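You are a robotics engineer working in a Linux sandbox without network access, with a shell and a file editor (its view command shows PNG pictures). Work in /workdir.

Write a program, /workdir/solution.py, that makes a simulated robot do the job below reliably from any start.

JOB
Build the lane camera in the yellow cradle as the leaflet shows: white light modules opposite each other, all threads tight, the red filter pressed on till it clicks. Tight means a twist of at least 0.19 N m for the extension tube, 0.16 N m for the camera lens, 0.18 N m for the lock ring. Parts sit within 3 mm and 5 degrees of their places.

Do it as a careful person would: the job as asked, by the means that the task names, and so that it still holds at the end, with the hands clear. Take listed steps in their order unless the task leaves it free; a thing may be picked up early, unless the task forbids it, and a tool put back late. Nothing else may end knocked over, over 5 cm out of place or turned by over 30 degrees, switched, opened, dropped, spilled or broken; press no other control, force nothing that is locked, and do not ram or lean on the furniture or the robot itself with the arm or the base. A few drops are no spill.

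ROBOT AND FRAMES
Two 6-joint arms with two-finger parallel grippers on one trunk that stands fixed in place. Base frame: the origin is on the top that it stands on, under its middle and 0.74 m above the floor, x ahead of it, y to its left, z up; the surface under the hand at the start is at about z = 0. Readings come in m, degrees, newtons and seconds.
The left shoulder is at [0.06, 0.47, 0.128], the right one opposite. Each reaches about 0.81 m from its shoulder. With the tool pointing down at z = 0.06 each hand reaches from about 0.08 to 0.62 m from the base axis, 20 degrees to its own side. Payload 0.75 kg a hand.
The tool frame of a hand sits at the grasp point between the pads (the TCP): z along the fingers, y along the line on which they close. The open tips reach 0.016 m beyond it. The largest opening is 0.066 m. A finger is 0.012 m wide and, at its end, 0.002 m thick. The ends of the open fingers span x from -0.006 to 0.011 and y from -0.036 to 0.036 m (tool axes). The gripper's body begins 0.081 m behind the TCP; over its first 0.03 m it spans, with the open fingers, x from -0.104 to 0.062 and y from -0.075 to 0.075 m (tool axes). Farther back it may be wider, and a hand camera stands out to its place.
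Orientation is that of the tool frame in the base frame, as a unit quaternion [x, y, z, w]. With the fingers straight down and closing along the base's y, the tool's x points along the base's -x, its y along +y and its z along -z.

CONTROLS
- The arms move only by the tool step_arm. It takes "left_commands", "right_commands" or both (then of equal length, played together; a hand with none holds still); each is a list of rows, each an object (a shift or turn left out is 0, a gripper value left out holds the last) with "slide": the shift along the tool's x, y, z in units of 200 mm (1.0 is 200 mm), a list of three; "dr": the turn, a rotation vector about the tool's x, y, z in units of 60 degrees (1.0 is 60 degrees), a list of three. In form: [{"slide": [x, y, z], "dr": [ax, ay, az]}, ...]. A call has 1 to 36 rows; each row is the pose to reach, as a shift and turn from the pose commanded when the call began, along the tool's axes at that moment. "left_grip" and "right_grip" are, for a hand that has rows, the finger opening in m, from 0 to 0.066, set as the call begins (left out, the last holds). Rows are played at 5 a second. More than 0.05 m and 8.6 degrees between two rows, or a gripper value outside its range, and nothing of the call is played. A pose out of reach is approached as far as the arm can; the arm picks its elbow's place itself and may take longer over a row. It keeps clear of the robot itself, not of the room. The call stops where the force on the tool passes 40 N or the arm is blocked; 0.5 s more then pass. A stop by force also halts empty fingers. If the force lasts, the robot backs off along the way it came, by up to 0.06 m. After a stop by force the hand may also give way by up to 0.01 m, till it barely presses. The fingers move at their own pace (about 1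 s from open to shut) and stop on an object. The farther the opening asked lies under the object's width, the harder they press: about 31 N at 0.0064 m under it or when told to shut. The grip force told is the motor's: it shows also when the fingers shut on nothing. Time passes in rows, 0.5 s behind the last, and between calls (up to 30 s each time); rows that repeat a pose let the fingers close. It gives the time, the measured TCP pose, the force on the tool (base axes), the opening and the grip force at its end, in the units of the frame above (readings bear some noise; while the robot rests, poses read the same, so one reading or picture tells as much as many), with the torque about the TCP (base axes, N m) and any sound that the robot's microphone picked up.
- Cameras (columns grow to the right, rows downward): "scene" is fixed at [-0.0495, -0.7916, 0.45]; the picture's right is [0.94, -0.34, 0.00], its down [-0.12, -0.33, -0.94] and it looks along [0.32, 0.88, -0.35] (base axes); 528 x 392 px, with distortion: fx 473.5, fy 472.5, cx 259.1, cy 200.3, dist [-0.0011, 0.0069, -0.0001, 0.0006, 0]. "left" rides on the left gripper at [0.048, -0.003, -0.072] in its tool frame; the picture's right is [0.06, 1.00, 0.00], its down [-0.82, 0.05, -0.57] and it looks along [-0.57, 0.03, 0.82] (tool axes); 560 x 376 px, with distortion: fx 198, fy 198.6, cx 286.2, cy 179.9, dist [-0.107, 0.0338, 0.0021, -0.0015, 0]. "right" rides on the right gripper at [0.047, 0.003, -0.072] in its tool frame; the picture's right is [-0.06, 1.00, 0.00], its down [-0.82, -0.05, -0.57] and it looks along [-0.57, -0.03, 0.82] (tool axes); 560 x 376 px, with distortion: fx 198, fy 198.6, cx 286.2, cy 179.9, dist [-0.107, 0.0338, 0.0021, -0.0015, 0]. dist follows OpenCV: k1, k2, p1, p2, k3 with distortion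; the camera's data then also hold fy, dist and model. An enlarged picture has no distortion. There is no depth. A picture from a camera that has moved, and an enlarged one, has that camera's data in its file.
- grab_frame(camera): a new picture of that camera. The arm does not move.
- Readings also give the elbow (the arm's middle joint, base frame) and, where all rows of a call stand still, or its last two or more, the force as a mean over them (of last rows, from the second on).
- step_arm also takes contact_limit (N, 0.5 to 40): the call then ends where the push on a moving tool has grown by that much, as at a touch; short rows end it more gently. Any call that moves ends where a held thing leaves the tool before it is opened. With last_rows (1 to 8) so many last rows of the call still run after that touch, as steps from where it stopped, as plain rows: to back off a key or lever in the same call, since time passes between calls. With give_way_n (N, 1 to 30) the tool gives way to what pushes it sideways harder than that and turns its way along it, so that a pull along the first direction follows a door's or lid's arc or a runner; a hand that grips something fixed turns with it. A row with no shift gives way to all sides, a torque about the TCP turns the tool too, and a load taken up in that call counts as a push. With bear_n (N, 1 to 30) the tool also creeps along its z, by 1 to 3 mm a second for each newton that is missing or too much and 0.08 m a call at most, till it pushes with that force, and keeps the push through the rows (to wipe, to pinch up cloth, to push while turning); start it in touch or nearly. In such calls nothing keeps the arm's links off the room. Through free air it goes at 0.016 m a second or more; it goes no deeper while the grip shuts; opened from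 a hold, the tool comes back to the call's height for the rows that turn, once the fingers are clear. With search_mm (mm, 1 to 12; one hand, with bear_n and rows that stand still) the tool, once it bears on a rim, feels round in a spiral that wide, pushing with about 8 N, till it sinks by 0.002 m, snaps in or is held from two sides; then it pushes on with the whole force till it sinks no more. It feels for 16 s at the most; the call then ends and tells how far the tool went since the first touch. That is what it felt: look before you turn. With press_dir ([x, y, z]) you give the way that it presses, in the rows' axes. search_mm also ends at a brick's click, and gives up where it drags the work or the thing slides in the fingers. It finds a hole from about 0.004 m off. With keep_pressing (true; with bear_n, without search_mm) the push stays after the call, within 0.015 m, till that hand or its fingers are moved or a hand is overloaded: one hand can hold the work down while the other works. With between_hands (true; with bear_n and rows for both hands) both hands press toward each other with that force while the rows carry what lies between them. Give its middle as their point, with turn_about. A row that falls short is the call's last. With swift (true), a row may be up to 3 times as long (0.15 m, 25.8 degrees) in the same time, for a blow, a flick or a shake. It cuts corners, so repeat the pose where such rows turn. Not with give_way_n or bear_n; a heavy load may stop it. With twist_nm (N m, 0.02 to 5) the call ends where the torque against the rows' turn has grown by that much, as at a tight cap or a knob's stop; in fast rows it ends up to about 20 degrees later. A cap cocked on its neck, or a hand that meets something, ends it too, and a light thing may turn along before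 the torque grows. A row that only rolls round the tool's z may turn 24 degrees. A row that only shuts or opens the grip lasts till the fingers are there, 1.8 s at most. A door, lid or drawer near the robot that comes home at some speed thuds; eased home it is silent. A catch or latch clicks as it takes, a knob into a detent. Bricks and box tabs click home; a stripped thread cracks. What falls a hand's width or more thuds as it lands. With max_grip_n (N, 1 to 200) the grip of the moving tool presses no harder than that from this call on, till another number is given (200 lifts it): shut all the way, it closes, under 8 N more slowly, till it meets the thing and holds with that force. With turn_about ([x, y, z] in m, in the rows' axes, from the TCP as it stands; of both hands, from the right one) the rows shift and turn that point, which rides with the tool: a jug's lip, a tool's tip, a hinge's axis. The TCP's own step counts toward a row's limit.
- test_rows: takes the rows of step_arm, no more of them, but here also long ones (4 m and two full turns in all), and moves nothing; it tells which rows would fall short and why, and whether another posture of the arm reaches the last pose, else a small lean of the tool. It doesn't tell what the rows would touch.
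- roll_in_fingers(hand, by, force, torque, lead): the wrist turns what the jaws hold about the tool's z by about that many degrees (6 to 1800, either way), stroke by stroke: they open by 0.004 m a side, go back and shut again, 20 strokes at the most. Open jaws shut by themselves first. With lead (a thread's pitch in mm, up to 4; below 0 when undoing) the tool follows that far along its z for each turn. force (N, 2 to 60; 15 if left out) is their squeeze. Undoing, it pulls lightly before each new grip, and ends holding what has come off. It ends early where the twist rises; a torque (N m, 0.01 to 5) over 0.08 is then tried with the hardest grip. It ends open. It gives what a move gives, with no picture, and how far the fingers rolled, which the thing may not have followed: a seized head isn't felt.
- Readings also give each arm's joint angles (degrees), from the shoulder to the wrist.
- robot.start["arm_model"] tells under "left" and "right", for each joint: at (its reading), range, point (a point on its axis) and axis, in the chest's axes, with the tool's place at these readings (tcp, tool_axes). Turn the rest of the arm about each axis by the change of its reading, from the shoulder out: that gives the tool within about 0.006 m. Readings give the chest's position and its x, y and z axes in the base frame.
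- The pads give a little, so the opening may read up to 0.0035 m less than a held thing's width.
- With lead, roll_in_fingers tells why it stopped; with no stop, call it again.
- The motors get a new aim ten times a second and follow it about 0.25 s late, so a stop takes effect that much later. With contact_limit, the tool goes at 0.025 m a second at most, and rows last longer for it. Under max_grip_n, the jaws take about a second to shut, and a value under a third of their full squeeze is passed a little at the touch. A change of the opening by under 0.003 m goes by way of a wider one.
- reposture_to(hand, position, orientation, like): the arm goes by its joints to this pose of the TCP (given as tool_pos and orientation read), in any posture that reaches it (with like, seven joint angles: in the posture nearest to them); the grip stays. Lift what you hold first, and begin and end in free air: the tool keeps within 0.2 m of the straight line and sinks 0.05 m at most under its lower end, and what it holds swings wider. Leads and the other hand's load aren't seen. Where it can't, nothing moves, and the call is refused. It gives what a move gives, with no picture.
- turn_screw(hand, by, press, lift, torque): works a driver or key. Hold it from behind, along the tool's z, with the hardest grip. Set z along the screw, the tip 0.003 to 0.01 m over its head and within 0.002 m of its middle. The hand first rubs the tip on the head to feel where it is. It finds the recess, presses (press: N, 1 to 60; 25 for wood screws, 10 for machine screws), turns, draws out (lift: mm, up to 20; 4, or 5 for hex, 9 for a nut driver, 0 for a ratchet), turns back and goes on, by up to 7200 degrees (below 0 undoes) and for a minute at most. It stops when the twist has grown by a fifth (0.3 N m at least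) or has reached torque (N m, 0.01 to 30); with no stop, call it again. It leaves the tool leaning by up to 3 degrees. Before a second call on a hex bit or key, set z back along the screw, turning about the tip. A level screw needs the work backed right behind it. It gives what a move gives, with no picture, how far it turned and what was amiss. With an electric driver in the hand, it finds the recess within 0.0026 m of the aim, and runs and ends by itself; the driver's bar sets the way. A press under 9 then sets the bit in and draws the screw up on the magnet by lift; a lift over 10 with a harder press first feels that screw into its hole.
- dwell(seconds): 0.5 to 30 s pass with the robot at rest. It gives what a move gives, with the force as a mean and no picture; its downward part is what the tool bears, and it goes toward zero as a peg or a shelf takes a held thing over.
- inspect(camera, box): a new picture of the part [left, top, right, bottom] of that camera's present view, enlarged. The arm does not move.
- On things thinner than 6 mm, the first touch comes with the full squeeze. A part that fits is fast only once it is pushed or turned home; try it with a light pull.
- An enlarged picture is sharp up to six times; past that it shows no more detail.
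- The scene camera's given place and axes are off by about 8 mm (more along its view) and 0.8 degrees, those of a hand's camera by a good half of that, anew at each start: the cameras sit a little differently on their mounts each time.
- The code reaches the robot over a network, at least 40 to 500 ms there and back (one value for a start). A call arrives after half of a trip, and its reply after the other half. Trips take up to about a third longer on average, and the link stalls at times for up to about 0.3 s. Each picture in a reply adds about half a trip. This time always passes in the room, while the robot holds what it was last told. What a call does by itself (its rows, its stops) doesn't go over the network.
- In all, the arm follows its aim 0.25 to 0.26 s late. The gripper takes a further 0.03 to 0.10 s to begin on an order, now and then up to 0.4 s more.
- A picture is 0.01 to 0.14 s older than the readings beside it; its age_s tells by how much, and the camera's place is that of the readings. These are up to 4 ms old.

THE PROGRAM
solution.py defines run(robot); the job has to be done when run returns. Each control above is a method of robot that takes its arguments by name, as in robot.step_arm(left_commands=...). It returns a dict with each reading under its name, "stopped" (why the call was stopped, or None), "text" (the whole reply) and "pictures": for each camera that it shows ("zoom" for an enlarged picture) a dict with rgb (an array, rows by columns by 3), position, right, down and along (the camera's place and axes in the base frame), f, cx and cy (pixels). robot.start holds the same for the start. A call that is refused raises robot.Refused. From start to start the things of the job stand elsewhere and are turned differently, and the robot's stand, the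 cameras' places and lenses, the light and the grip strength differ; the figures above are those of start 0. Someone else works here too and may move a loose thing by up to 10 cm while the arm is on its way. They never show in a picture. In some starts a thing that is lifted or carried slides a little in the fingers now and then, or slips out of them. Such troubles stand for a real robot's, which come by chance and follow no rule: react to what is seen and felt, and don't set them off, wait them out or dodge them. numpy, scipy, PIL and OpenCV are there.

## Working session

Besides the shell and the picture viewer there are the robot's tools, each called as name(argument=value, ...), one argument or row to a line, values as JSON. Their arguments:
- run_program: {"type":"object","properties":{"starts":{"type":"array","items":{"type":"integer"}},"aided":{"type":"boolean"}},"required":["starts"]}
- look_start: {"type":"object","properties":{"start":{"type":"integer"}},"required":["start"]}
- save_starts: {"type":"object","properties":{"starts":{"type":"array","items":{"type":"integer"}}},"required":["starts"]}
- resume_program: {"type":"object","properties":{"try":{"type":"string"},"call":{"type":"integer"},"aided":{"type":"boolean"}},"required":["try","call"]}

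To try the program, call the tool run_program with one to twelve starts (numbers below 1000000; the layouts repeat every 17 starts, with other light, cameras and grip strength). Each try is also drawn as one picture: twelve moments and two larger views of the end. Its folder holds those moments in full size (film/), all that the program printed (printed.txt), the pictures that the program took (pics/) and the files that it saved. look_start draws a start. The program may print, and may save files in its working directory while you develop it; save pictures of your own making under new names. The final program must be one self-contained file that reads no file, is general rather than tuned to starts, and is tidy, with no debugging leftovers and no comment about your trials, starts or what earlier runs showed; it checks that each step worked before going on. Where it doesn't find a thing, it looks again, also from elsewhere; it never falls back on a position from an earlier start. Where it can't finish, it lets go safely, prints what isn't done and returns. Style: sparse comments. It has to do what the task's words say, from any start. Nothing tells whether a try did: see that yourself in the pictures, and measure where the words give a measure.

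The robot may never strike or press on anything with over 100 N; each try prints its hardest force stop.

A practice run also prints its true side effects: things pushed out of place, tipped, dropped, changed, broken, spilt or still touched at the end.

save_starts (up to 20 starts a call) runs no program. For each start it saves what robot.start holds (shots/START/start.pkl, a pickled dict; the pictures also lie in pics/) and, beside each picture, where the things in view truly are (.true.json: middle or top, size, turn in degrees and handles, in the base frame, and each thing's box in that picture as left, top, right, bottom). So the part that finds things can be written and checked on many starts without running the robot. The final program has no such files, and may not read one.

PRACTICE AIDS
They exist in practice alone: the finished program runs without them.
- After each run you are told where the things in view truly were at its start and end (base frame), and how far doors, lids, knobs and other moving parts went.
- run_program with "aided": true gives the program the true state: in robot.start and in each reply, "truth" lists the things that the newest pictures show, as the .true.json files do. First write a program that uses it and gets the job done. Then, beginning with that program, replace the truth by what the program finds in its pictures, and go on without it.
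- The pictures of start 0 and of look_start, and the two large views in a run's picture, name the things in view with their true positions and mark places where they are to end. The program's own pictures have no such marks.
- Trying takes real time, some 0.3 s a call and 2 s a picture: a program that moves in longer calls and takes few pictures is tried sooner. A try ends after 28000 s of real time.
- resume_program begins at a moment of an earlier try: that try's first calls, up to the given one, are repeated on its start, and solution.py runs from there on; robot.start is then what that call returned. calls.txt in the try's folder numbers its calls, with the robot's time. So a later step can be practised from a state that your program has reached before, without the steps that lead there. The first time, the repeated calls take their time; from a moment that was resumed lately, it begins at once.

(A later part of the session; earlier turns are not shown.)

View /workdir/tmp/m.png

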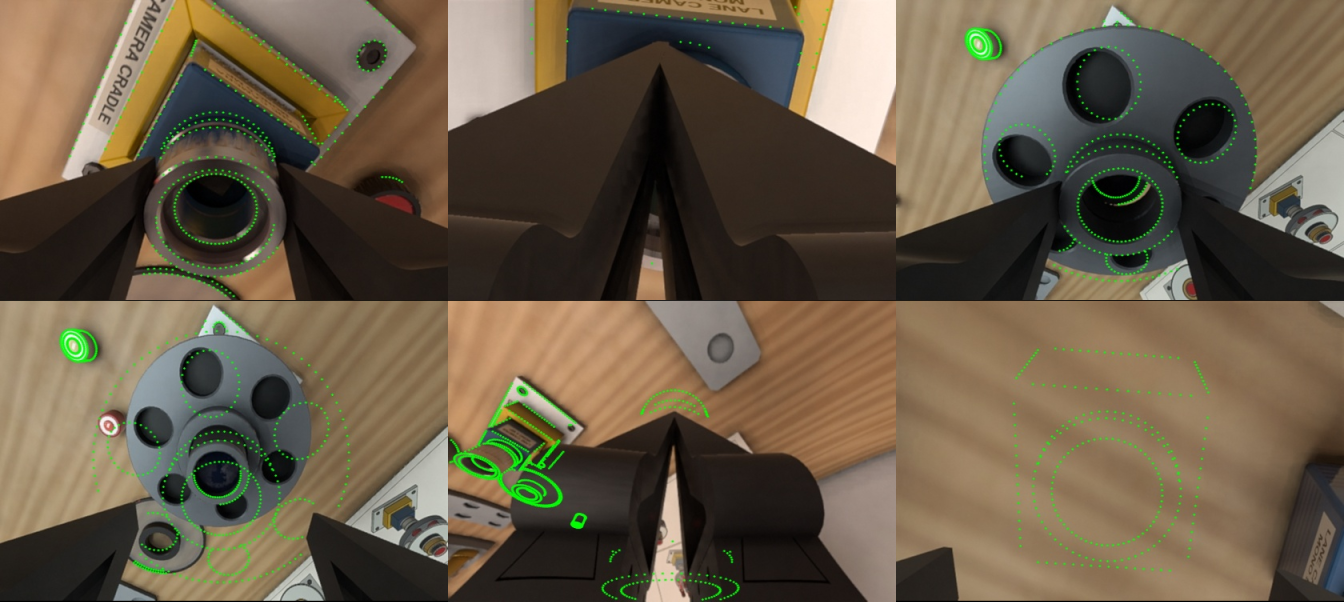

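```bash
cd /workdir && ls -la . src runs && wc -l src/*.py *.py && cat src/a_vision.py
```

```text
.:
total 224
drwxr-xr-x  8 agent agent   4096 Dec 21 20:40 .
drwxr-xr-x 22 root  root    4096 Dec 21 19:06 ..
-rw-r--r--  1 agent agent   1400 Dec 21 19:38 an1.py
-rw-r--r--  1 agent agent   4097 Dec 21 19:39 an2.py
-rw-r--r--  1 agent agent   2596 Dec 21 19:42 an3.py
-rw-r--r--  1 agent agent   2309 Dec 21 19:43 an4.py
-rw-r--r--  1 agent agent   1139 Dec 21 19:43 an5.py
-rw-r--r--  1 agent agent   3543 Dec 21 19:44 an6.py
-rw-r--r--  1 agent agent    822 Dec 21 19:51 an7.py
-rw-r--r--  1 agent agent   4471 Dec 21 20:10 dbg.py
-rw-r--r--  1 agent agent   1172 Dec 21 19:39 dev.py
-rw-r--r--  1 agent agent   1661 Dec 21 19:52 exp_fine.py
-rw-r--r--  1 agent agent   1575 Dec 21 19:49 exp_grip.py
-rw-r--r--  1 agent agent   1619 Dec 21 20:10 exp_job.py
-rw-r--r--  1 agent agent   2608 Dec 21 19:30 exp_kin.py
-rw-r--r--  1 agent agent   1372 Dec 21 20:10 fake.py
-rw-r--r--  1 agent agent   3705 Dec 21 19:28 geo.py
-rw-r--r--  1 agent agent   2497 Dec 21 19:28 geo2.py
-rw-r--r--  1 agent agent   1367 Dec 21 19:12 kin.py
-rw-r--r--  1 agent agent    929 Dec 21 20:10 mk.py
-rw-r--r--  1 agent agent    575 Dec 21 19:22 mont.py
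drwxr-xr-x  2 agent agent   4096 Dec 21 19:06 pics
drwxr-xr-x 35 agent agent   4096 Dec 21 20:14 runs
drwxr-xr-x 19 agent agent   4096 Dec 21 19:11 shots
-rw-r--r--  1 agent agent    209 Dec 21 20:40 show.sh
-rw-r--r--  1 agent agent 106138 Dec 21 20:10 solution.py
drwxr-xr-x  2 agent agent   4096 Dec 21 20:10 src
drwxr-xr-x  3 agent agent   4096 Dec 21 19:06 start0
drwxr-xr-x  2 agent agent   4096 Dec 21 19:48 tmp

runs:
total 164
drwxr-xr-x 35 agent agent  4096 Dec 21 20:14 .
drwxr-xr-x  8 agent agent  4096 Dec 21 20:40 ..
drwxr-xr-x  4 agent agent  4096 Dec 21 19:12 002_start0
drwxr-xr-x  4 agent agent  4096 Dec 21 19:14 003_start9
drwxr-xr-x  4 agent agent  4096 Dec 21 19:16 004_start0
drwxr-xr-x  4 agent agent  4096 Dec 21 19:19 005_start0
drwxr-xr-x  4 agent agent  4096 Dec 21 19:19 005_start14
drwxr-xr-x  4 agent agent  4096 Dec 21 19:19 005_start3
drwxr-xr-x  4 agent agent  4096 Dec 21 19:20 006_start1
drwxr-xr-x  4 agent agent  4096 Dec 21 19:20 006_start10
drwxr-xr-x  4 agent agent  4096 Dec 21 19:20 006_start11
drwxr-xr-x  4 agent agent  4096 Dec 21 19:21 006_start12
drwxr-xr-x  4 agent agent  4096 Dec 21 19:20 006_start13
drwxr-xr-x  4 agent agent  4096 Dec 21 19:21 006_start2
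drwxr-xr-x  4 agent agent  4096 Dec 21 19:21 006_start4
drwxr-xr-x  4 agent agent  4096 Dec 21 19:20 006_start5
drwxr-xr-x  4 agent agent  4096 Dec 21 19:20 006_start6
drwxr-xr-x  4 agent agent  4096 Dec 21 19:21 006_start7
drwxr-xr-x  4 agent agent  4096 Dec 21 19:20 006_start8
drwxr-xr-x  4 agent agent  4096 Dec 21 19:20 006_start9
drwxr-xr-x  4 agent agent  4096 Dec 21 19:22 007_start15
drwxr-xr-x  4 agent agent  4096 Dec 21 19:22 007_start16
drwxr-xr-x  4 agent agent  4096 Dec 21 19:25 008_start15
drwxr-xr-x  4 agent agent  4096 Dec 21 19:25 008_start9
drwxr-xr-x  4 agent agent  4096 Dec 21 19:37 009_start12
drwxr-xr-x  4 agent agent  4096 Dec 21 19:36 009_start13
drwxr-xr-x  4 agent agent  4096 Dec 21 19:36 009_start30
drwxr-xr-x  4 agent agent  4096 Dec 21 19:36 009_start9
drwxr-xr-x  4 agent agent  4096 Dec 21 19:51 010_start9
drwxr-xr-x  4 agent agent  4096 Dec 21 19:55 011_start12
drwxr-xr-x  4 agent agent  4096 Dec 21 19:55 011_start9
drwxr-xr-x  4 agent agent  4096 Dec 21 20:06 012_start8
drwxr-xr-x  4 agent agent 12288 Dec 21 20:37 013_start5
drwxr-xr-x  4 agent agent 12288 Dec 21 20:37 013_start7
drwxr-xr-x  4 agent agent 12288 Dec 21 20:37 013_start8

src:
total 76
drwxr-xr-x 2 agent agent  4096 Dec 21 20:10 .
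drwxr-xr-x 8 agent agent  4096 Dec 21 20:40 ..
-rw-r--r-- 1 agent agent 13901 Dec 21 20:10 a_vision.py
-rw-r--r-- 1 agent agent  1997 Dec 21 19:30 b_kin.py
-rw-r--r-- 1 agent agent  4578 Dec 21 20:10 c_parts.py
-rw-r--r-- 1 agent agent  3679 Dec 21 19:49 d_world.py
-rw-r--r-- 1 agent agent  8570 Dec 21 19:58 e_arm.py
-rw-r--r-- 1 agent agent  5646 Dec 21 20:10 f_plan.py
-rw-r--r-- 1 agent agent  1712 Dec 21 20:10 g_bench.py
-rw-r--r-- 1 agent agent 10368 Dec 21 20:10 h_job.py
   327 src/a_vision.py
    45 src/b_kin.py
    91 src/c_parts.py
   101 src/d_world.py
   180 src/e_arm.py
   138 src/f_plan.py
    42 src/g_bench.py
   213 src/h_job.py
    24 an1.py
    72 an2.py
    39 an3.py
    45 an4.py
    23 an5.py
    69 an6.py
    14 an7.py
    64 dbg.py
    21 dev.py
    34 exp_fine.py
    32 exp_grip.py
    26 exp_job.py
    52 exp_kin.py
    28 fake.py
    51 geo.py
    41 geo2.py
    29 kin.py
    12 mk.py
     8 mont.py
  1227 solution.py
  3048 total
from collections import namedtuple

import cv2
import numpy as np
from scipy.spatial.transform import Rotation as Rot

MM = 1e-3
UP = np.array([0.0, 0.0, 1.0])


def unit(v):
    return v / np.maximum(np.linalg.norm(v, axis=-1, keepdims=True), 1e-12)


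def wrap(a, period=2 * np.pi):
    return (a + period / 2) % period - period / 2


def expm(w):
    return cv2.Rodrigues(np.asarray(w, float))[0]


def logm(R):
    return Rot.from_matrix(R).as_rotvec()


def rotz(a):
    return expm([0, 0, a])


def align(a, b):
    """The least rotation that takes the unit vector a to b."""
    axis = np.cross(a, b)
    return expm(unit(axis) * np.arctan2(np.linalg.norm(axis), a @ b))


def bearing(v):
    return np.arctan2(v[1], v[0])


def frame(p=(0, 0, 0), R=None):
    T = np.eye(4)
    T[:3, 3] = p
    if R is not None:
        T[:3, :3] = R
    return T


def inv(T):
    return frame(-T[:3, :3].T @ T[:3, 3], T[:3, :3].T)


def apply(T, X):
    return X @ T[:3, :3].T + T[:3, 3]


def nudge(T, d):
    """Shift a pose by d[:3] and turn it by d[3:] about its own origin, in the outer axes."""
    return frame(T[:3, 3] + d[:3], expm(d[3:]) @ T[:3, :3])


def diff(A, B):
    return np.r_[A[:3, 3] - B[:3, 3], logm(A[:3, :3] @ B[:3, :3].T)]


class View:
    """A picture with its lens; T is the camera's pose in the frame that is worked in."""

    def __init__(self, pic):
        self.rgb = pic['rgb']
        self.h, self.w = self.rgb.shape[:2]
        self.f = np.array([pic['f'], pic.get('fy', pic['f'])])
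        self.c = np.array([pic['cx'], pic['cy']])
        self.dist = np.array(pic.get('dist', np.zeros(5)), float)
        axes = np.array([pic['right'], pic['down'], pic['along']]).T
        self.read = frame(pic['position'], Rot.from_matrix(axes).as_matrix())
        self.T = self.read.copy()
        self.img = cv2.GaussianBlur(np.sqrt(self.rgb.astype(np.float32) + 8), (0, 0), 0.7)
        self.clear = None

    def project(self, X):
        c = (X - self.T[:3, 3]) @ self.T[:3, :3]
        z = np.maximum(c[..., 2], 1e-3)
        x, y = c[..., 0] / z, c[..., 1] / z
        k1, k2, p1, p2, _ = self.dist
        if k1:
            r2 = np.minimum(x * x + y * y, 9)
            g = 1 + k1 * r2 + k2 * r2 * r2
            x, y = (x * g + 2 * p1 * x * y + p2 * (r2 + 2 * x * x), y * g + p1 * (r2 + 2 * y * y) + 2 * p2 * x * y)
        return np.stack([x, y], -1) * self.f + self.c

    def rays(self, uv):
        uv = np.asarray(uv, float)
        K = np.array([[self.f[0], 0, self.c[0]], [0, self.f[1], self.c[1]], [0, 0, 1]])
        stop = (cv2.TERM_CRITERIA_COUNT, 30, 0)
        n = cv2.undistortPointsIter(uv.reshape(-1, 1, 2), K, self.dist, None, None, stop).reshape(-1, 2)
        return (unit(np.c_[n, np.ones(len(n))]) @ self.T[:3, :3].T).reshape(uv.shape[:-1] + (3,))

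    def on_plane(self, uv, z):
        d = self.rays(uv)
        return self.T[:3, 3] + d * ((z - self.T[2, 3]) / np.minimum(d[..., 2:], -1e-3))

    def sees(self, uv, margin=2):
        u, v = uv[..., 0], uv[..., 1]
        ok = (u > margin) & (v > margin) & (u < self.w - 1 - margin) & (v < self.h - 1 - margin)
        if self.clear is not None:
            ok &= self.clear[np.clip(v, 0, self.h - 1).astype(int), np.clip(u, 0, self.w - 1).astype(int)]
        return ok

    def sample(self, img, uv):
        flat = uv.reshape(-1, 2).astype(np.float32)
        n = len(flat)
        flat = np.pad(flat, ((0, -n % 256), (0, 0))).reshape(-1, 256, 2)
        out = cv2.remap(img, flat, None, cv2.INTER_LINEAR, borderMode=cv2.BORDER_REPLICATE)
        return out.reshape((-1,) + img.shape[2:])[:n].reshape(uv.shape[:-1] + img.shape[2:])

    def scale(self, X):
        """Pixels for each metre at X."""
        return self.f[0] / max((X - self.T[:3, 3]) @ self.T[:3, 2], 0.02)


class Shape:
    """A part as the edges that show on it and the solids that hide them; sizes are given in mm."""

    def __init__(self, angular=False):
        self.angular = angular
        self.points, self.tangents, self.tags = np.zeros((0, 3)), np.zeros((0, 3)), np.zeros(0, int)
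        self.sides, self.tubes, self.boxes, self.glass = [], [], [], []

    def _add(self, points, tangents):
        self.tags = np.r_[self.tags, np.full(len(points), self.tags.max(initial=-1) + 1)]
        self.points = np.vstack([self.points, points * MM])
        self.tangents = np.vstack([self.tangents, tangents])
        return self

    def circle(self, r, z, at=(0, 0), n=60):
        a = (np.arange(n) + 0.5) * 2 * np.pi / n
        c, s = np.cos(a), np.sin(a)
        return self._add(np.c_[at[0] + r * c, at[1] + r * s, np.full(n, z)], np.c_[-s, c, 0 * a])

    def line(self, a, b, n=16):
        a, b = np.array(a, float), np.array(b, float)
        t = np.linspace(0.1, 0.9, n)[:, None]
        return self._add(a + t * (b - a), np.tile(unit(b - a), (n, 1)))

    def rect(self, hx, hy, z, n=16):
        c = [(hx, hy, z), (-hx, hy, z), (-hx, -hy, z), (hx, -hy, z)]
        for i in range(4):
            self.line(c[i - 1], c[i], n)
        return self

    def tube(self, r_in, r_out, z0, z1, side=0):
        self.tubes.append(np.array([r_in, r_out, z0, z1]) * MM)
        if side:
            self.sides.append((r_out * MM, z0 * MM, z1 * MM, side))
        return self

    def box(self, lo, hi):
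        self.boxes.append(np.array([lo, hi]) * MM)
        return self

    def pane(self, r, z0, z1):
        self.glass.append(np.array([0, r, z0, z1]) * MM)
        return self

    def distance(self, P):
        """How far the points P lie outside the part, taken as having no holes."""
        rho, z = np.hypot(P[:, 0], P[:, 1]), P[:, 2]
        gaps = [np.c_[rho - r, np.maximum(z0 - z, z - z1)] for _, r, z0, z1 in self.tubes + self.glass]
        gaps += [np.maximum(lo - P, P - hi) for lo, hi in self.boxes]
        return np.min([np.linalg.norm(np.maximum(g, 0), axis=1) + np.minimum(g.max(1), 0) for g in gaps], axis=0)

    def outline(self, eye):
        """Edge points, tangents and tags for a camera at eye, in the part's frame."""
        P, D, G = [self.points], [self.tangents], [self.tags]
        tag = self.tags.max(initial=-1)
        rho = np.hypot(eye[0], eye[1])
        for r, z0, z1, n in self.sides:
            for sign in (1, -1):
                tag += 1
                a = bearing(eye) + sign * np.arccos(min(r / max(rho, 1e-6), 1))
                P.append(np.c_[np.full(n, r * np.cos(a)), np.full(n, r * np.sin(a)),
                               z0 + (z1 - z0) * np.linspace(0.12, 0.88, n)])
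                D.append(np.tile(UP, (n, 1)))
                G.append(np.full(n, tag))
        return np.vstack(P), np.vstack(D), np.concatenate(G)

    def hides(self, P, eye, slack=0.25 * MM):
        """Which of the points P lie behind this part as seen from eye."""
        d = eye - P
        d = np.where(np.abs(d) < 1e-9, 1e-9, d)
        hit = np.zeros(len(P), bool)
        a, b, c = (d[:, :2] ** 2).sum(1), (P[:, :2] * d[:, :2]).sum(1), (P[:, :2] ** 2).sum(1)
        for r_in, r_out, z0, z1 in self.tubes:
            ta, tb = (z0 + slack - P[:, 2]) / d[:, 2], (z1 - slack - P[:, 2]) / d[:, 2]
            t0, t1 = np.maximum(np.minimum(ta, tb), 0), np.minimum(np.maximum(ta, tb), 1)
            tm = np.clip(-b / a, t0, np.maximum(t0, t1))
            near = a * tm * tm + 2 * b * tm + c
            far = np.maximum(a * t0 * t0 + 2 * b * t0, a * t1 * t1 + 2 * b * t1) + c
            hit |= (t1 > t0) & (near < (r_out - slack) ** 2) & (far > (r_in + slack if r_in else 0) ** 2)
        for lo, hi in self.boxes:
            ta, tb = (lo + slack - P) / d, (hi - slack - P) / d
            hit |= np.minimum(np.maximum(ta, tb).min(1), 1) > np.maximum(np.minimum(ta, tb).max(1), 0)
        return hit


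def visible_edges(view, shape, T, others=()):
    """The shape's edges that the view should show: points, pixels, pixel normals and tags."""
    eye = view.T[:3, 3]
    local = apply(inv(T), eye)
    P, D, tags = shape.outline(local)
    ok = ~shape.hides(P, local)
    X = apply(T, P)
    for other, To in others:
        back = inv(To)
        ok &= ~other.hides(apply(back, X), apply(back, eye), -0.7 * MM)
    uv = view.project(X)
    t = view.project(X + D @ T[:3, :3].T * 1e-4) - uv
    ok &= view.sees(uv) & ((X - eye) @ view.T[:3, 2] > 0.02)
    return X[ok], uv[ok], unit(t[ok])[:, ::-1] * [1, -1], tags[ok]


def find_edges(view, uv, normals, reach):
    """Offset along each normal to the likeliest edge within reach pixels, and its weight."""
    n = int(np.ceil(reach)) + 2
    s = np.arange(-n, n + 1.0)
    along = normals[:, ::-1] * [1, -1]
    at = uv[:, None, None] + s[:, None, None] * normals[:, None, None] \
        + np.array([-1.5, 0, 1.5])[:, None] * along[:, None, None]
    colour = view.sample(view.img, at).mean(2)
    g = np.linalg.norm(colour[:, 2:] - colour[:, :-2], axis=-1)
    mid = g[:, 1:-1]
    worth = np.where((mid >= g[:, :-2]) & (mid >= g[:, 2:]), mid / (mid + 1.2), 0) * np.exp(-(s[2:-2] / reach) ** 2)
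    k = worth.argmax(1)
    i = np.arange(len(uv))
    lo, peak, hi = g[i, k], g[i, k + 1], g[i, k + 2]
    offset = s[2:-2][k] + np.clip(0.5 * (lo - hi) / np.minimum(lo - 2 * peak + hi, -1e-6), -0.5, 0.5)
    return offset, np.where(worth[i, k] > 0, np.clip((peak - 0.2) / 0.6, 0, 1), 0)


def edge_rows(view, X, uv, normals, pivot):
    """How the edge offsets change when the points shift and turn about pivot."""
    J = np.stack([((view.project(X + e * 1e-4) - uv) * normals).sum(1) * 1e4 for e in np.eye(3)], 1)
    return np.c_[J, np.cross(X - pivot, J)]


def edge_field(view, shrink):
    """Edge direction (as a doubled angle) times edge strength, at a reduced size."""
    img = cv2.resize(view.img, None, fx=shrink, fy=shrink, interpolation=cv2.INTER_AREA) if shrink < 1 else view.img
    gx, gy = (cv2.Sobel(img, cv2.CV_32F, *d, ksize=3, scale=0.25) for d in ((1, 0), (0, 1)))
    xx, yy, xy = (gx * gx).sum(2), (gy * gy).sum(2), (gx * gy).sum(2)
    field = np.dstack([xx - yy, 2 * xy]) / (xx + yy + 0.8 ** 2)[..., None]
    return cv2.GaussianBlur(field, (0, 0), 0.6)


def search(view, shape, T, radius, yaws=(0,), others=(), grain=1.0 * MM):
    """The level shift (within radius) and turn of T at which the shape matches best, and its score."""
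    middle = apply(T, shape.points.mean(0))
    scale = view.scale(middle)
    shrink = min(1.0, 1 / (scale * grain))
    field = edge_field(view, shrink)
    n = int(radius * scale * shrink) + 1
    field = cv2.copyMakeBorder(field, n, n, n, n, cv2.BORDER_CONSTANT)
    best = (-1.0, T)
    for yaw in yaws:
        Ty = nudge(T, np.r_[0, 0, 0, 0, 0, yaw])
        _, uv, normals, _ = visible_edges(view, shape, Ty, others)
        if len(uv) < 20:
            continue
        px = np.round((uv + 0.5) * shrink - 0.5).astype(int).clip(0, np.array(field.shape[1::-1]) - 2 * n - 1)
        lo, hi = px.min(0), px.max(0) + 1
        stencil = np.zeros((hi[1] - lo[1], hi[0] - lo[0], 2), np.float32)
        doubled = np.c_[normals[:, 0] ** 2 - normals[:, 1] ** 2, 2 * normals[:, 0] * normals[:, 1]]
        np.add.at(stencil, (px[:, 1] - lo[1], px[:, 0] - lo[0]), doubled / len(uv))
        scores = cv2.matchTemplate(field[lo[1]:hi[1] + 2 * n, lo[0]:hi[0] + 2 * n], stencil, cv2.TM_CCORR)
        _, score, _, at = cv2.minMaxLoc(scores)
        if score > best[0]:
            found = view.on_plane(view.project(middle) + (np.array(at) - n) / shrink, middle[2])
            best = (score, nudge(Ty, np.r_[found - middle, 0, 0, 0]))
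    return best[1], best[0]


def edge_terms(view, shape, T, reach, others=()):
    """Normal equations of the edge fit for a nudge of T, and the share of edges that are met."""
    X, uv, normals, _ = visible_edges(view, shape, T, others)
    if len(X) < 12:
        return np.zeros((6, 6)), np.zeros(6), 0.0
    scale = view.scale(X.mean(0))
    span = max(reach * scale, 2.0)
    offset, weight = find_edges(view, uv, normals, span)
    noise = np.hypot(0.3, 0.15 * MM * scale)
    met = np.mean(weight * np.exp(-0.5 * (offset / (2 * noise)) ** 2))
    weight = weight / (1 + (offset / (0.4 * span)) ** 2) ** 2 / noise ** 2 * min(1.0, 40 / len(X))
    J = edge_rows(view, X, uv, normals, T[:3, 3])
    return J.T @ (J * weight[:, None]), J.T @ (weight * offset), met


def fit(view, shape, T, prior, sigma, others=(), reaches=(2.0, 1.5, 1.0, 1.0, 0.7, 0.7, 0.5, 0.5, 0.5)):
    """Refine T on the picture's edges, held to prior by sigma. Gives pose, information and match."""
    W = np.diag(1 / np.asarray(sigma, float) ** 2) if np.ndim(sigma) == 1 else np.linalg.inv(sigma)
    for reach in reaches:
        H, g, met = edge_terms(view, shape, T, reach * MM, others)
        T = nudge(T, np.linalg.solve(H + W, g + W @ diff(prior, T)))
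    return T, H, met


def locate(view, shape, T, S, others=()):
    """Fit a shape whose expected pose T has covariance S, searching first if that is wide."""
    X = visible_edges(view, shape, T, others)[0]
    if len(X) < 20:
        return T, np.zeros((6, 6)), 0.0
    middle = apply(T, shape.points.mean(0))
    G = np.c_[np.eye(3), np.cross(middle - T[:3, 3], np.eye(3))]
    ray = unit(middle - view.T[:3, 3])
    C = G @ S @ G.T
    across = np.eye(3) - np.outer(ray, ray)
    wide = np.sqrt(np.linalg.eigvalsh(across @ C @ across)[-1])
    start = T
    if wide > 0.8 * MM:
        size = np.linalg.norm(X - middle, axis=1).max()
        zoom = np.sqrt(ray @ C @ ray) / np.linalg.norm(middle - view.T[:3, 3])
        n, m = min(int(2.5 * zoom * size / MM), 4), min(int(2.5 * np.sqrt(S[5, 5]) * size / (1.5 * MM)), 12)
        yaws = np.arange(-m, m + 1) * 1.5 * MM / size if shape.angular else [0]
        tried = [search(view, shape, nudge(T, np.r_[(middle - view.T[:3, 3]) * k * MM / size, 0, 0, 0]),
                        3.5 * wide + MM, yaws, others) for k in range(-n, n + 1)]
        start = max(tried, key=lambda t: t[1])[0]
    return fit(view, shape, start, T, S, others)
```

```bash
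cd /workdir && cat src/b_kin.py src/c_parts.py src/d_world.py
```

```text
class Chain:
    """Kinematics of one arm from the robot's own arm model."""
    USED = [0, 1, 3, 4, 5, 6]

    def __init__(self, start, side):
        m = start['arm_model'][side]
        chest = frame(start['chest position'], np.array(start['chest axes']).T)
        self.at = np.radians(m['at'])[self.USED]
        self.range = np.radians(m['range'])[self.USED]
        self.point = apply(chest, np.array(m['point'])[self.USED])
        self.axis = unit(np.array(m['axis'])[self.USED] @ chest[:3, :3].T)
        self.tool = chest @ frame(m['tcp'], Rot.from_matrix(np.array(m['tool_axes']).T).as_matrix())

    def forward(self, q):
        """Tool pose, and a point and the direction of each joint's axis."""
        T, points, axes = np.eye(4), np.zeros((6, 3)), np.zeros((6, 3))
        for i in range(6):
            points[i], axes[i] = apply(T, self.point[i]), T[:3, :3] @ self.axis[i]
            R = expm(self.axis[i] * (q[i] - self.at[i]))
            T = T @ frame(self.point[i] - R @ self.point[i], R)
        return T @ self.tool, points, axes

    def jacobian(self, q):
        T, points, axes = self.forward(q)
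        return T, np.vstack([np.cross(axes, T[:3, 3] - points).T, axes.T])

    def inverse(self, goal, q):
        """Joint angles near q that reach goal, and the miss that remains."""
        weight = np.array([1, 1, 1, 0.2, 0.2, 0.2])
        for _ in range(40):
            T, J = self.jacobian(q)
            e = diff(goal, T) * weight
            if np.linalg.norm(e) < 1e-6:
                break
            J = J * weight[:, None]
            dq = J.T @ np.linalg.solve(J @ J.T + 1e-5 * np.eye(6), e)
            q = np.clip(q + dq * min(1, 0.4 / np.abs(dq).max()), self.range[:, 0], self.range[:, 1])
        return q, np.linalg.norm(e)


def down(p, yaw, pitch=0.0):
    """Tool pose at p, fingers down, its camera looking towards yaw; pitch tips the fingers that way."""
    return frame(p, rotz(yaw) @ expm([0, -pitch, 0]) @ np.diag([-1.0, 1.0, -1.0]))


def cradle_shape():
    s = Shape(True).rect(45, 60, 8, 24).rect(32, 32, 28.2).rect(32, 32, 8).rect(22.8, 22.8, 8)
    for x in (-1, 1):
        for y in (-1, 1):
            s.circle(4.9, 9.2, (33.1 * x, 49.3 * y), 16).line([32 * x, 32 * y, 8], [32 * x, 32 * y, 28], 6)
    for lo, hi in (([-32, -32], [-23, 32]), ([23, -32], [32, 32]), ([-32, -32], [32, -23]), ([-32, 23], [32, 32])):
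        s.box(lo + [0], hi + [27])
    return s.box([-45, -60, 0], [45, 60, 8])


def body_shape():
    s = Shape(True).rect(22, 22, 46.2).rect(22, 22, 0).circle(17.4, 52).circle(13.05, 52).circle(17.4, 46.2)
    for x in (-22, 22):
        for y in (-22, 22):
            s.line([x, y, 0], [x, y, 46], 10)
    return s.box([-22, -22, 0], [22, 22, 46.2]).tube(13, 17.4, 46, 52)


POCKETS = [(38.65 * np.cos(k * np.pi / 3), 38.65 * np.sin(k * np.pi / 3)) for k in range(6)]


def housing_shape():
    s = Shape(True).circle(54, 13.7, n=100).circle(54, 0, n=100).circle(22.9, 28).circle(15.55, 28).circle(22.9, 13.7)
    for at in POCKETS:
        s.circle(10.4, 13.7, at, 30)
    return s.tube(15.5, 54, 0, 13.7).tube(15.5, 22.9, 0, 28)


def module_shape():
    return Shape().circle(10, 19.1).circle(7.8, 20.1).circle(4.8, 20.3).circle(10, 0).tube(0, 10, 0, 19.2, 10)


SHAPES = {
    'cradle': cradle_shape(),
    'body': body_shape(),
    'tube': Shape().circle(16.9, 23).circle(13.9, 23).circle(10.25, 17.4).circle(17, 5.2)
    .tube(13.9, 16.9, 5.2, 23, 6).tube(10.25, 17, 5.2, 17.4),
    'lens': Shape().circle(15, 88).circle(11.1, 88).circle(15, 82.8).circle(21, 31).circle(21, 5.5).circle(19.9, 19.1)
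    .circle(12.5, 0).tube(0, 15, 31, 88, 20).tube(0, 21, 5.5, 16, 5).tube(0, 21, 22, 31, 5).tube(0, 12.5, 0, 5.5),
    'housing': housing_shape(),
    'red': module_shape(),
    'white': module_shape(),
    'cover': Shape().circle(54, 3.5, n=100).circle(50.5, 3.5, n=100).circle(23.9, 15).circle(16.4, 15)
    .circle(23.9, 3.5).circle(16.4, 0).tube(16.4, 23.9, 0, 15).pane(54, 0, 3.5),
    'ring': Shape().circle(21.85, 13).circle(15.7, 13).circle(15.8, 0).circle(22, 0).tube(15.8, 22, 0, 13, 5),
    'filter': Shape().circle(15.7, 17).circle(12.5, 15.9).circle(16, 5.5).tube(0, 16, 5.5, 15.8, 5),
}

# All in mm. height; the finger tips' height over the foot, half the width held there, and the height that is held
# when the part lies; the part that it goes on, its foot's height on that one, and how far it slides home.
Part = namedtuple('Part', 'name height tips half waist base seat entry')
PARTS = {
    'body': Part('camera body', 52, 28, 22, 28, 'cradle', 8, 20.2),
    'tube': Part('extension tube', 23, 9, 17, 13, 'body', 47, 5),
    'lens': Part('camera lens', 88, 10, 21, 27, 'tube', 17.5, 5.5),
    'housing': Part('ring light housing', 28, 16.5, 22.9, 20, 'lens', 31, 57),
    'white': Part('white light module', 22.5, 12.5, 10, 12, 'housing', 5, 8.7),
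    'red': Part('red light module', 22.5, 12.5, 10, 12, 'housing', 5, 8.7),
    'cover': Part('window cover', 15, 6, 23.9, 9, 'housing', 28, 29),
    'ring': Part('lock ring', 13, 3, 22, 6.5, 'cover', 15, 14),
    'filter': Part('red filter', 17, 8, 16, 11, 'lens', 82.5, 6.5),
}
TIGHT = {'tube': 0.19, 'lens': 0.16, 'ring': 0.18}


def finger_edges(width):
    """The straight edges of both fingers, in the tool's frame."""
    s = Shape()
    for side in (-1, 1):
        near, far, up = np.array([[7.85, -0.05, 15.6], [-1.2, -0.1, 15.5], [-12.4, 3.0, -15]]) + [0, width * 500, 0]
        s.line(near * [1, side, 1], far * [1, side, 1], 12).line(far * [1, side, 1], up * [1, side, 1], 24)
    return s


def finger_hull(width, side, steps=2):
    """Points round one finger, from its tip to its root."""
    tip = np.array([[x, y, 15.6] for x in (-1.2, 3.3, 7.9) for y in (0, 1.5)])
    root = np.array([[x, y, -45] for x in (-24, 3, 30) for y in (3, 24)])
    t = np.linspace(0, 1, steps)[:, None, None]
    return (((tip + t * (root - tip)).reshape(-1, 3) + [0, width * 500, 0]) * [1, side, 1]) * MM


def hand_cloud(width):
    """Points on the gripper in the tool's frame, and the room that each one needs."""
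    fingers = np.vstack([finger_hull(width, side, 9) for side in (-1, 1)])
    blocks = [((-22, 0, 22), np.linspace(-75, 75, 7), (-70, -95)), ((45, 66), (-14, 14), (-66, -92)),
              ((-108, -70, -35), (-26, 0, 26), (-97, -140)), ((-32, 32), (-32, 32), (-120, -160, -200))]
    body = np.array([(x, y, z) for xs, ys, zs in blocks for x in xs for y in ys for z in zs]) * MM
    return np.vstack([fingers, body]), np.r_[1 * MM + (0.0156 - fingers[:, 2]) * 0.06, np.full(len(body), 9 * MM)]


def lever(r):
    """Carries a shift and turn over to a point that lies r away on the same body."""
    A = np.eye(6)
    A[:3, 3:] = np.cross(r, np.eye(3))
    return A


def both(R):
    return np.kron(np.eye(2), R)


def spread(mm, degrees):
    """Six standard deviations from those of the shift and of the turn."""
    return np.r_[np.broadcast_to(mm, 3) * MM, np.radians(np.broadcast_to(degrees, 3))]


class Item:
    """A part or the cradle. While a hand holds it, its pose is kept in that tool's frame."""

    def __init__(self, kind, span):
        self.kind, self.shape, self.span = kind, SHAPES.get(kind), span
        self.local, self.holder, self.fitted = np.eye(4), None, False

    @property
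    def T(self):
        return self.local if self.holder is None else self.holder.pose() @ self.local

    @property
    def p(self):
        return self.T[:3, 3]


class World:
    """One Kalman filter over the errors of both arms and the poses of all parts."""
    MODEL_ERROR = np.diag(spread((0.12, 0.12, 0.25), 0.25) ** 2)

    def __init__(self):
        self.P = np.zeros((0, 0))
        self.arms, self.items = [], []

    def allot(self, sigma):
        n = len(self.P)
        self.P = np.pad(self.P, (0, len(sigma)))
        self.P[n:, n:] = np.diag(np.square(sigma))
        return slice(n, len(self.P))

    def add(self, kind, T, sigma):
        item = Item(kind, self.allot(sigma))
        item.local = T
        self.items.append(item)
        return item

    def assign(self, item, T, sigma, rows=None, holder=None):
        """Give the item a new pose, whose error is rows times the state's error plus sigma."""
        rows = np.zeros((6, len(self.P))) if rows is None else rows
        cross = rows @ self.P
        own = cross @ rows.T + np.diag(np.square(sigma))
        self.P[item.span], self.P[:, item.span] = cross, cross.T
        self.P[item.span, item.span] = own
        item.local, item.holder = T, holder

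    def loosen(self, item, sigma):
        self.P[item.span, item.span] += np.diag(np.square(sigma))

    def rows(self, item):
        """How the item's pose in the base frame depends on the state."""
        A = np.zeros((6, len(self.P)))
        if item.holder is None:
            A[:, item.span] = np.eye(6)
            return A
        tool = item.holder.pose()
        A[:, item.span] = both(tool[:3, :3])
        return A + lever(item.p - tool[:3, 3]) @ item.holder.rows()

    def correct(self, A, S, H, change):
        """Take in a fit that moved the quantity A x (covariance S) by change, with information H."""
        gain = self.P @ A.T
        dx = gain @ np.linalg.solve(S, change)
        self.P -= gain @ np.linalg.solve(np.eye(len(S)) + H @ S, H) @ gain.T
        self.P = (self.P + self.P.T) / 2
        for arm in self.arms:
            arm.errors += dx[arm.span]
        for item in self.items:
            item.local = nudge(item.local, dx[item.span])

    def measure(self, arm, view, shape, T, rows, others=(), need=0.5):
        """Find a shape expected at T in the arm's picture and learn from it. Gives the match."""
        view.T = arm.camera()
        A = rows - lever(T[:3, 3] - view.T[:3, 3]) @ arm.camera_rows()
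        S = A @ self.P @ A.T + self.MODEL_ERROR
        found, H, met = locate(view, shape, T, S, others)
        if met >= need:
            self.correct(A, S, H, diff(found, T))
            view.T = arm.camera()
        return met

    def see(self, arm, view, item, need=0.5):
        others = [(o.shape, o.T) for o in self.items if o is not item and np.linalg.norm(o.p - item.p) < 0.16]
        return self.measure(arm, view, item.shape, item.T, self.rows(item), others, need)
```

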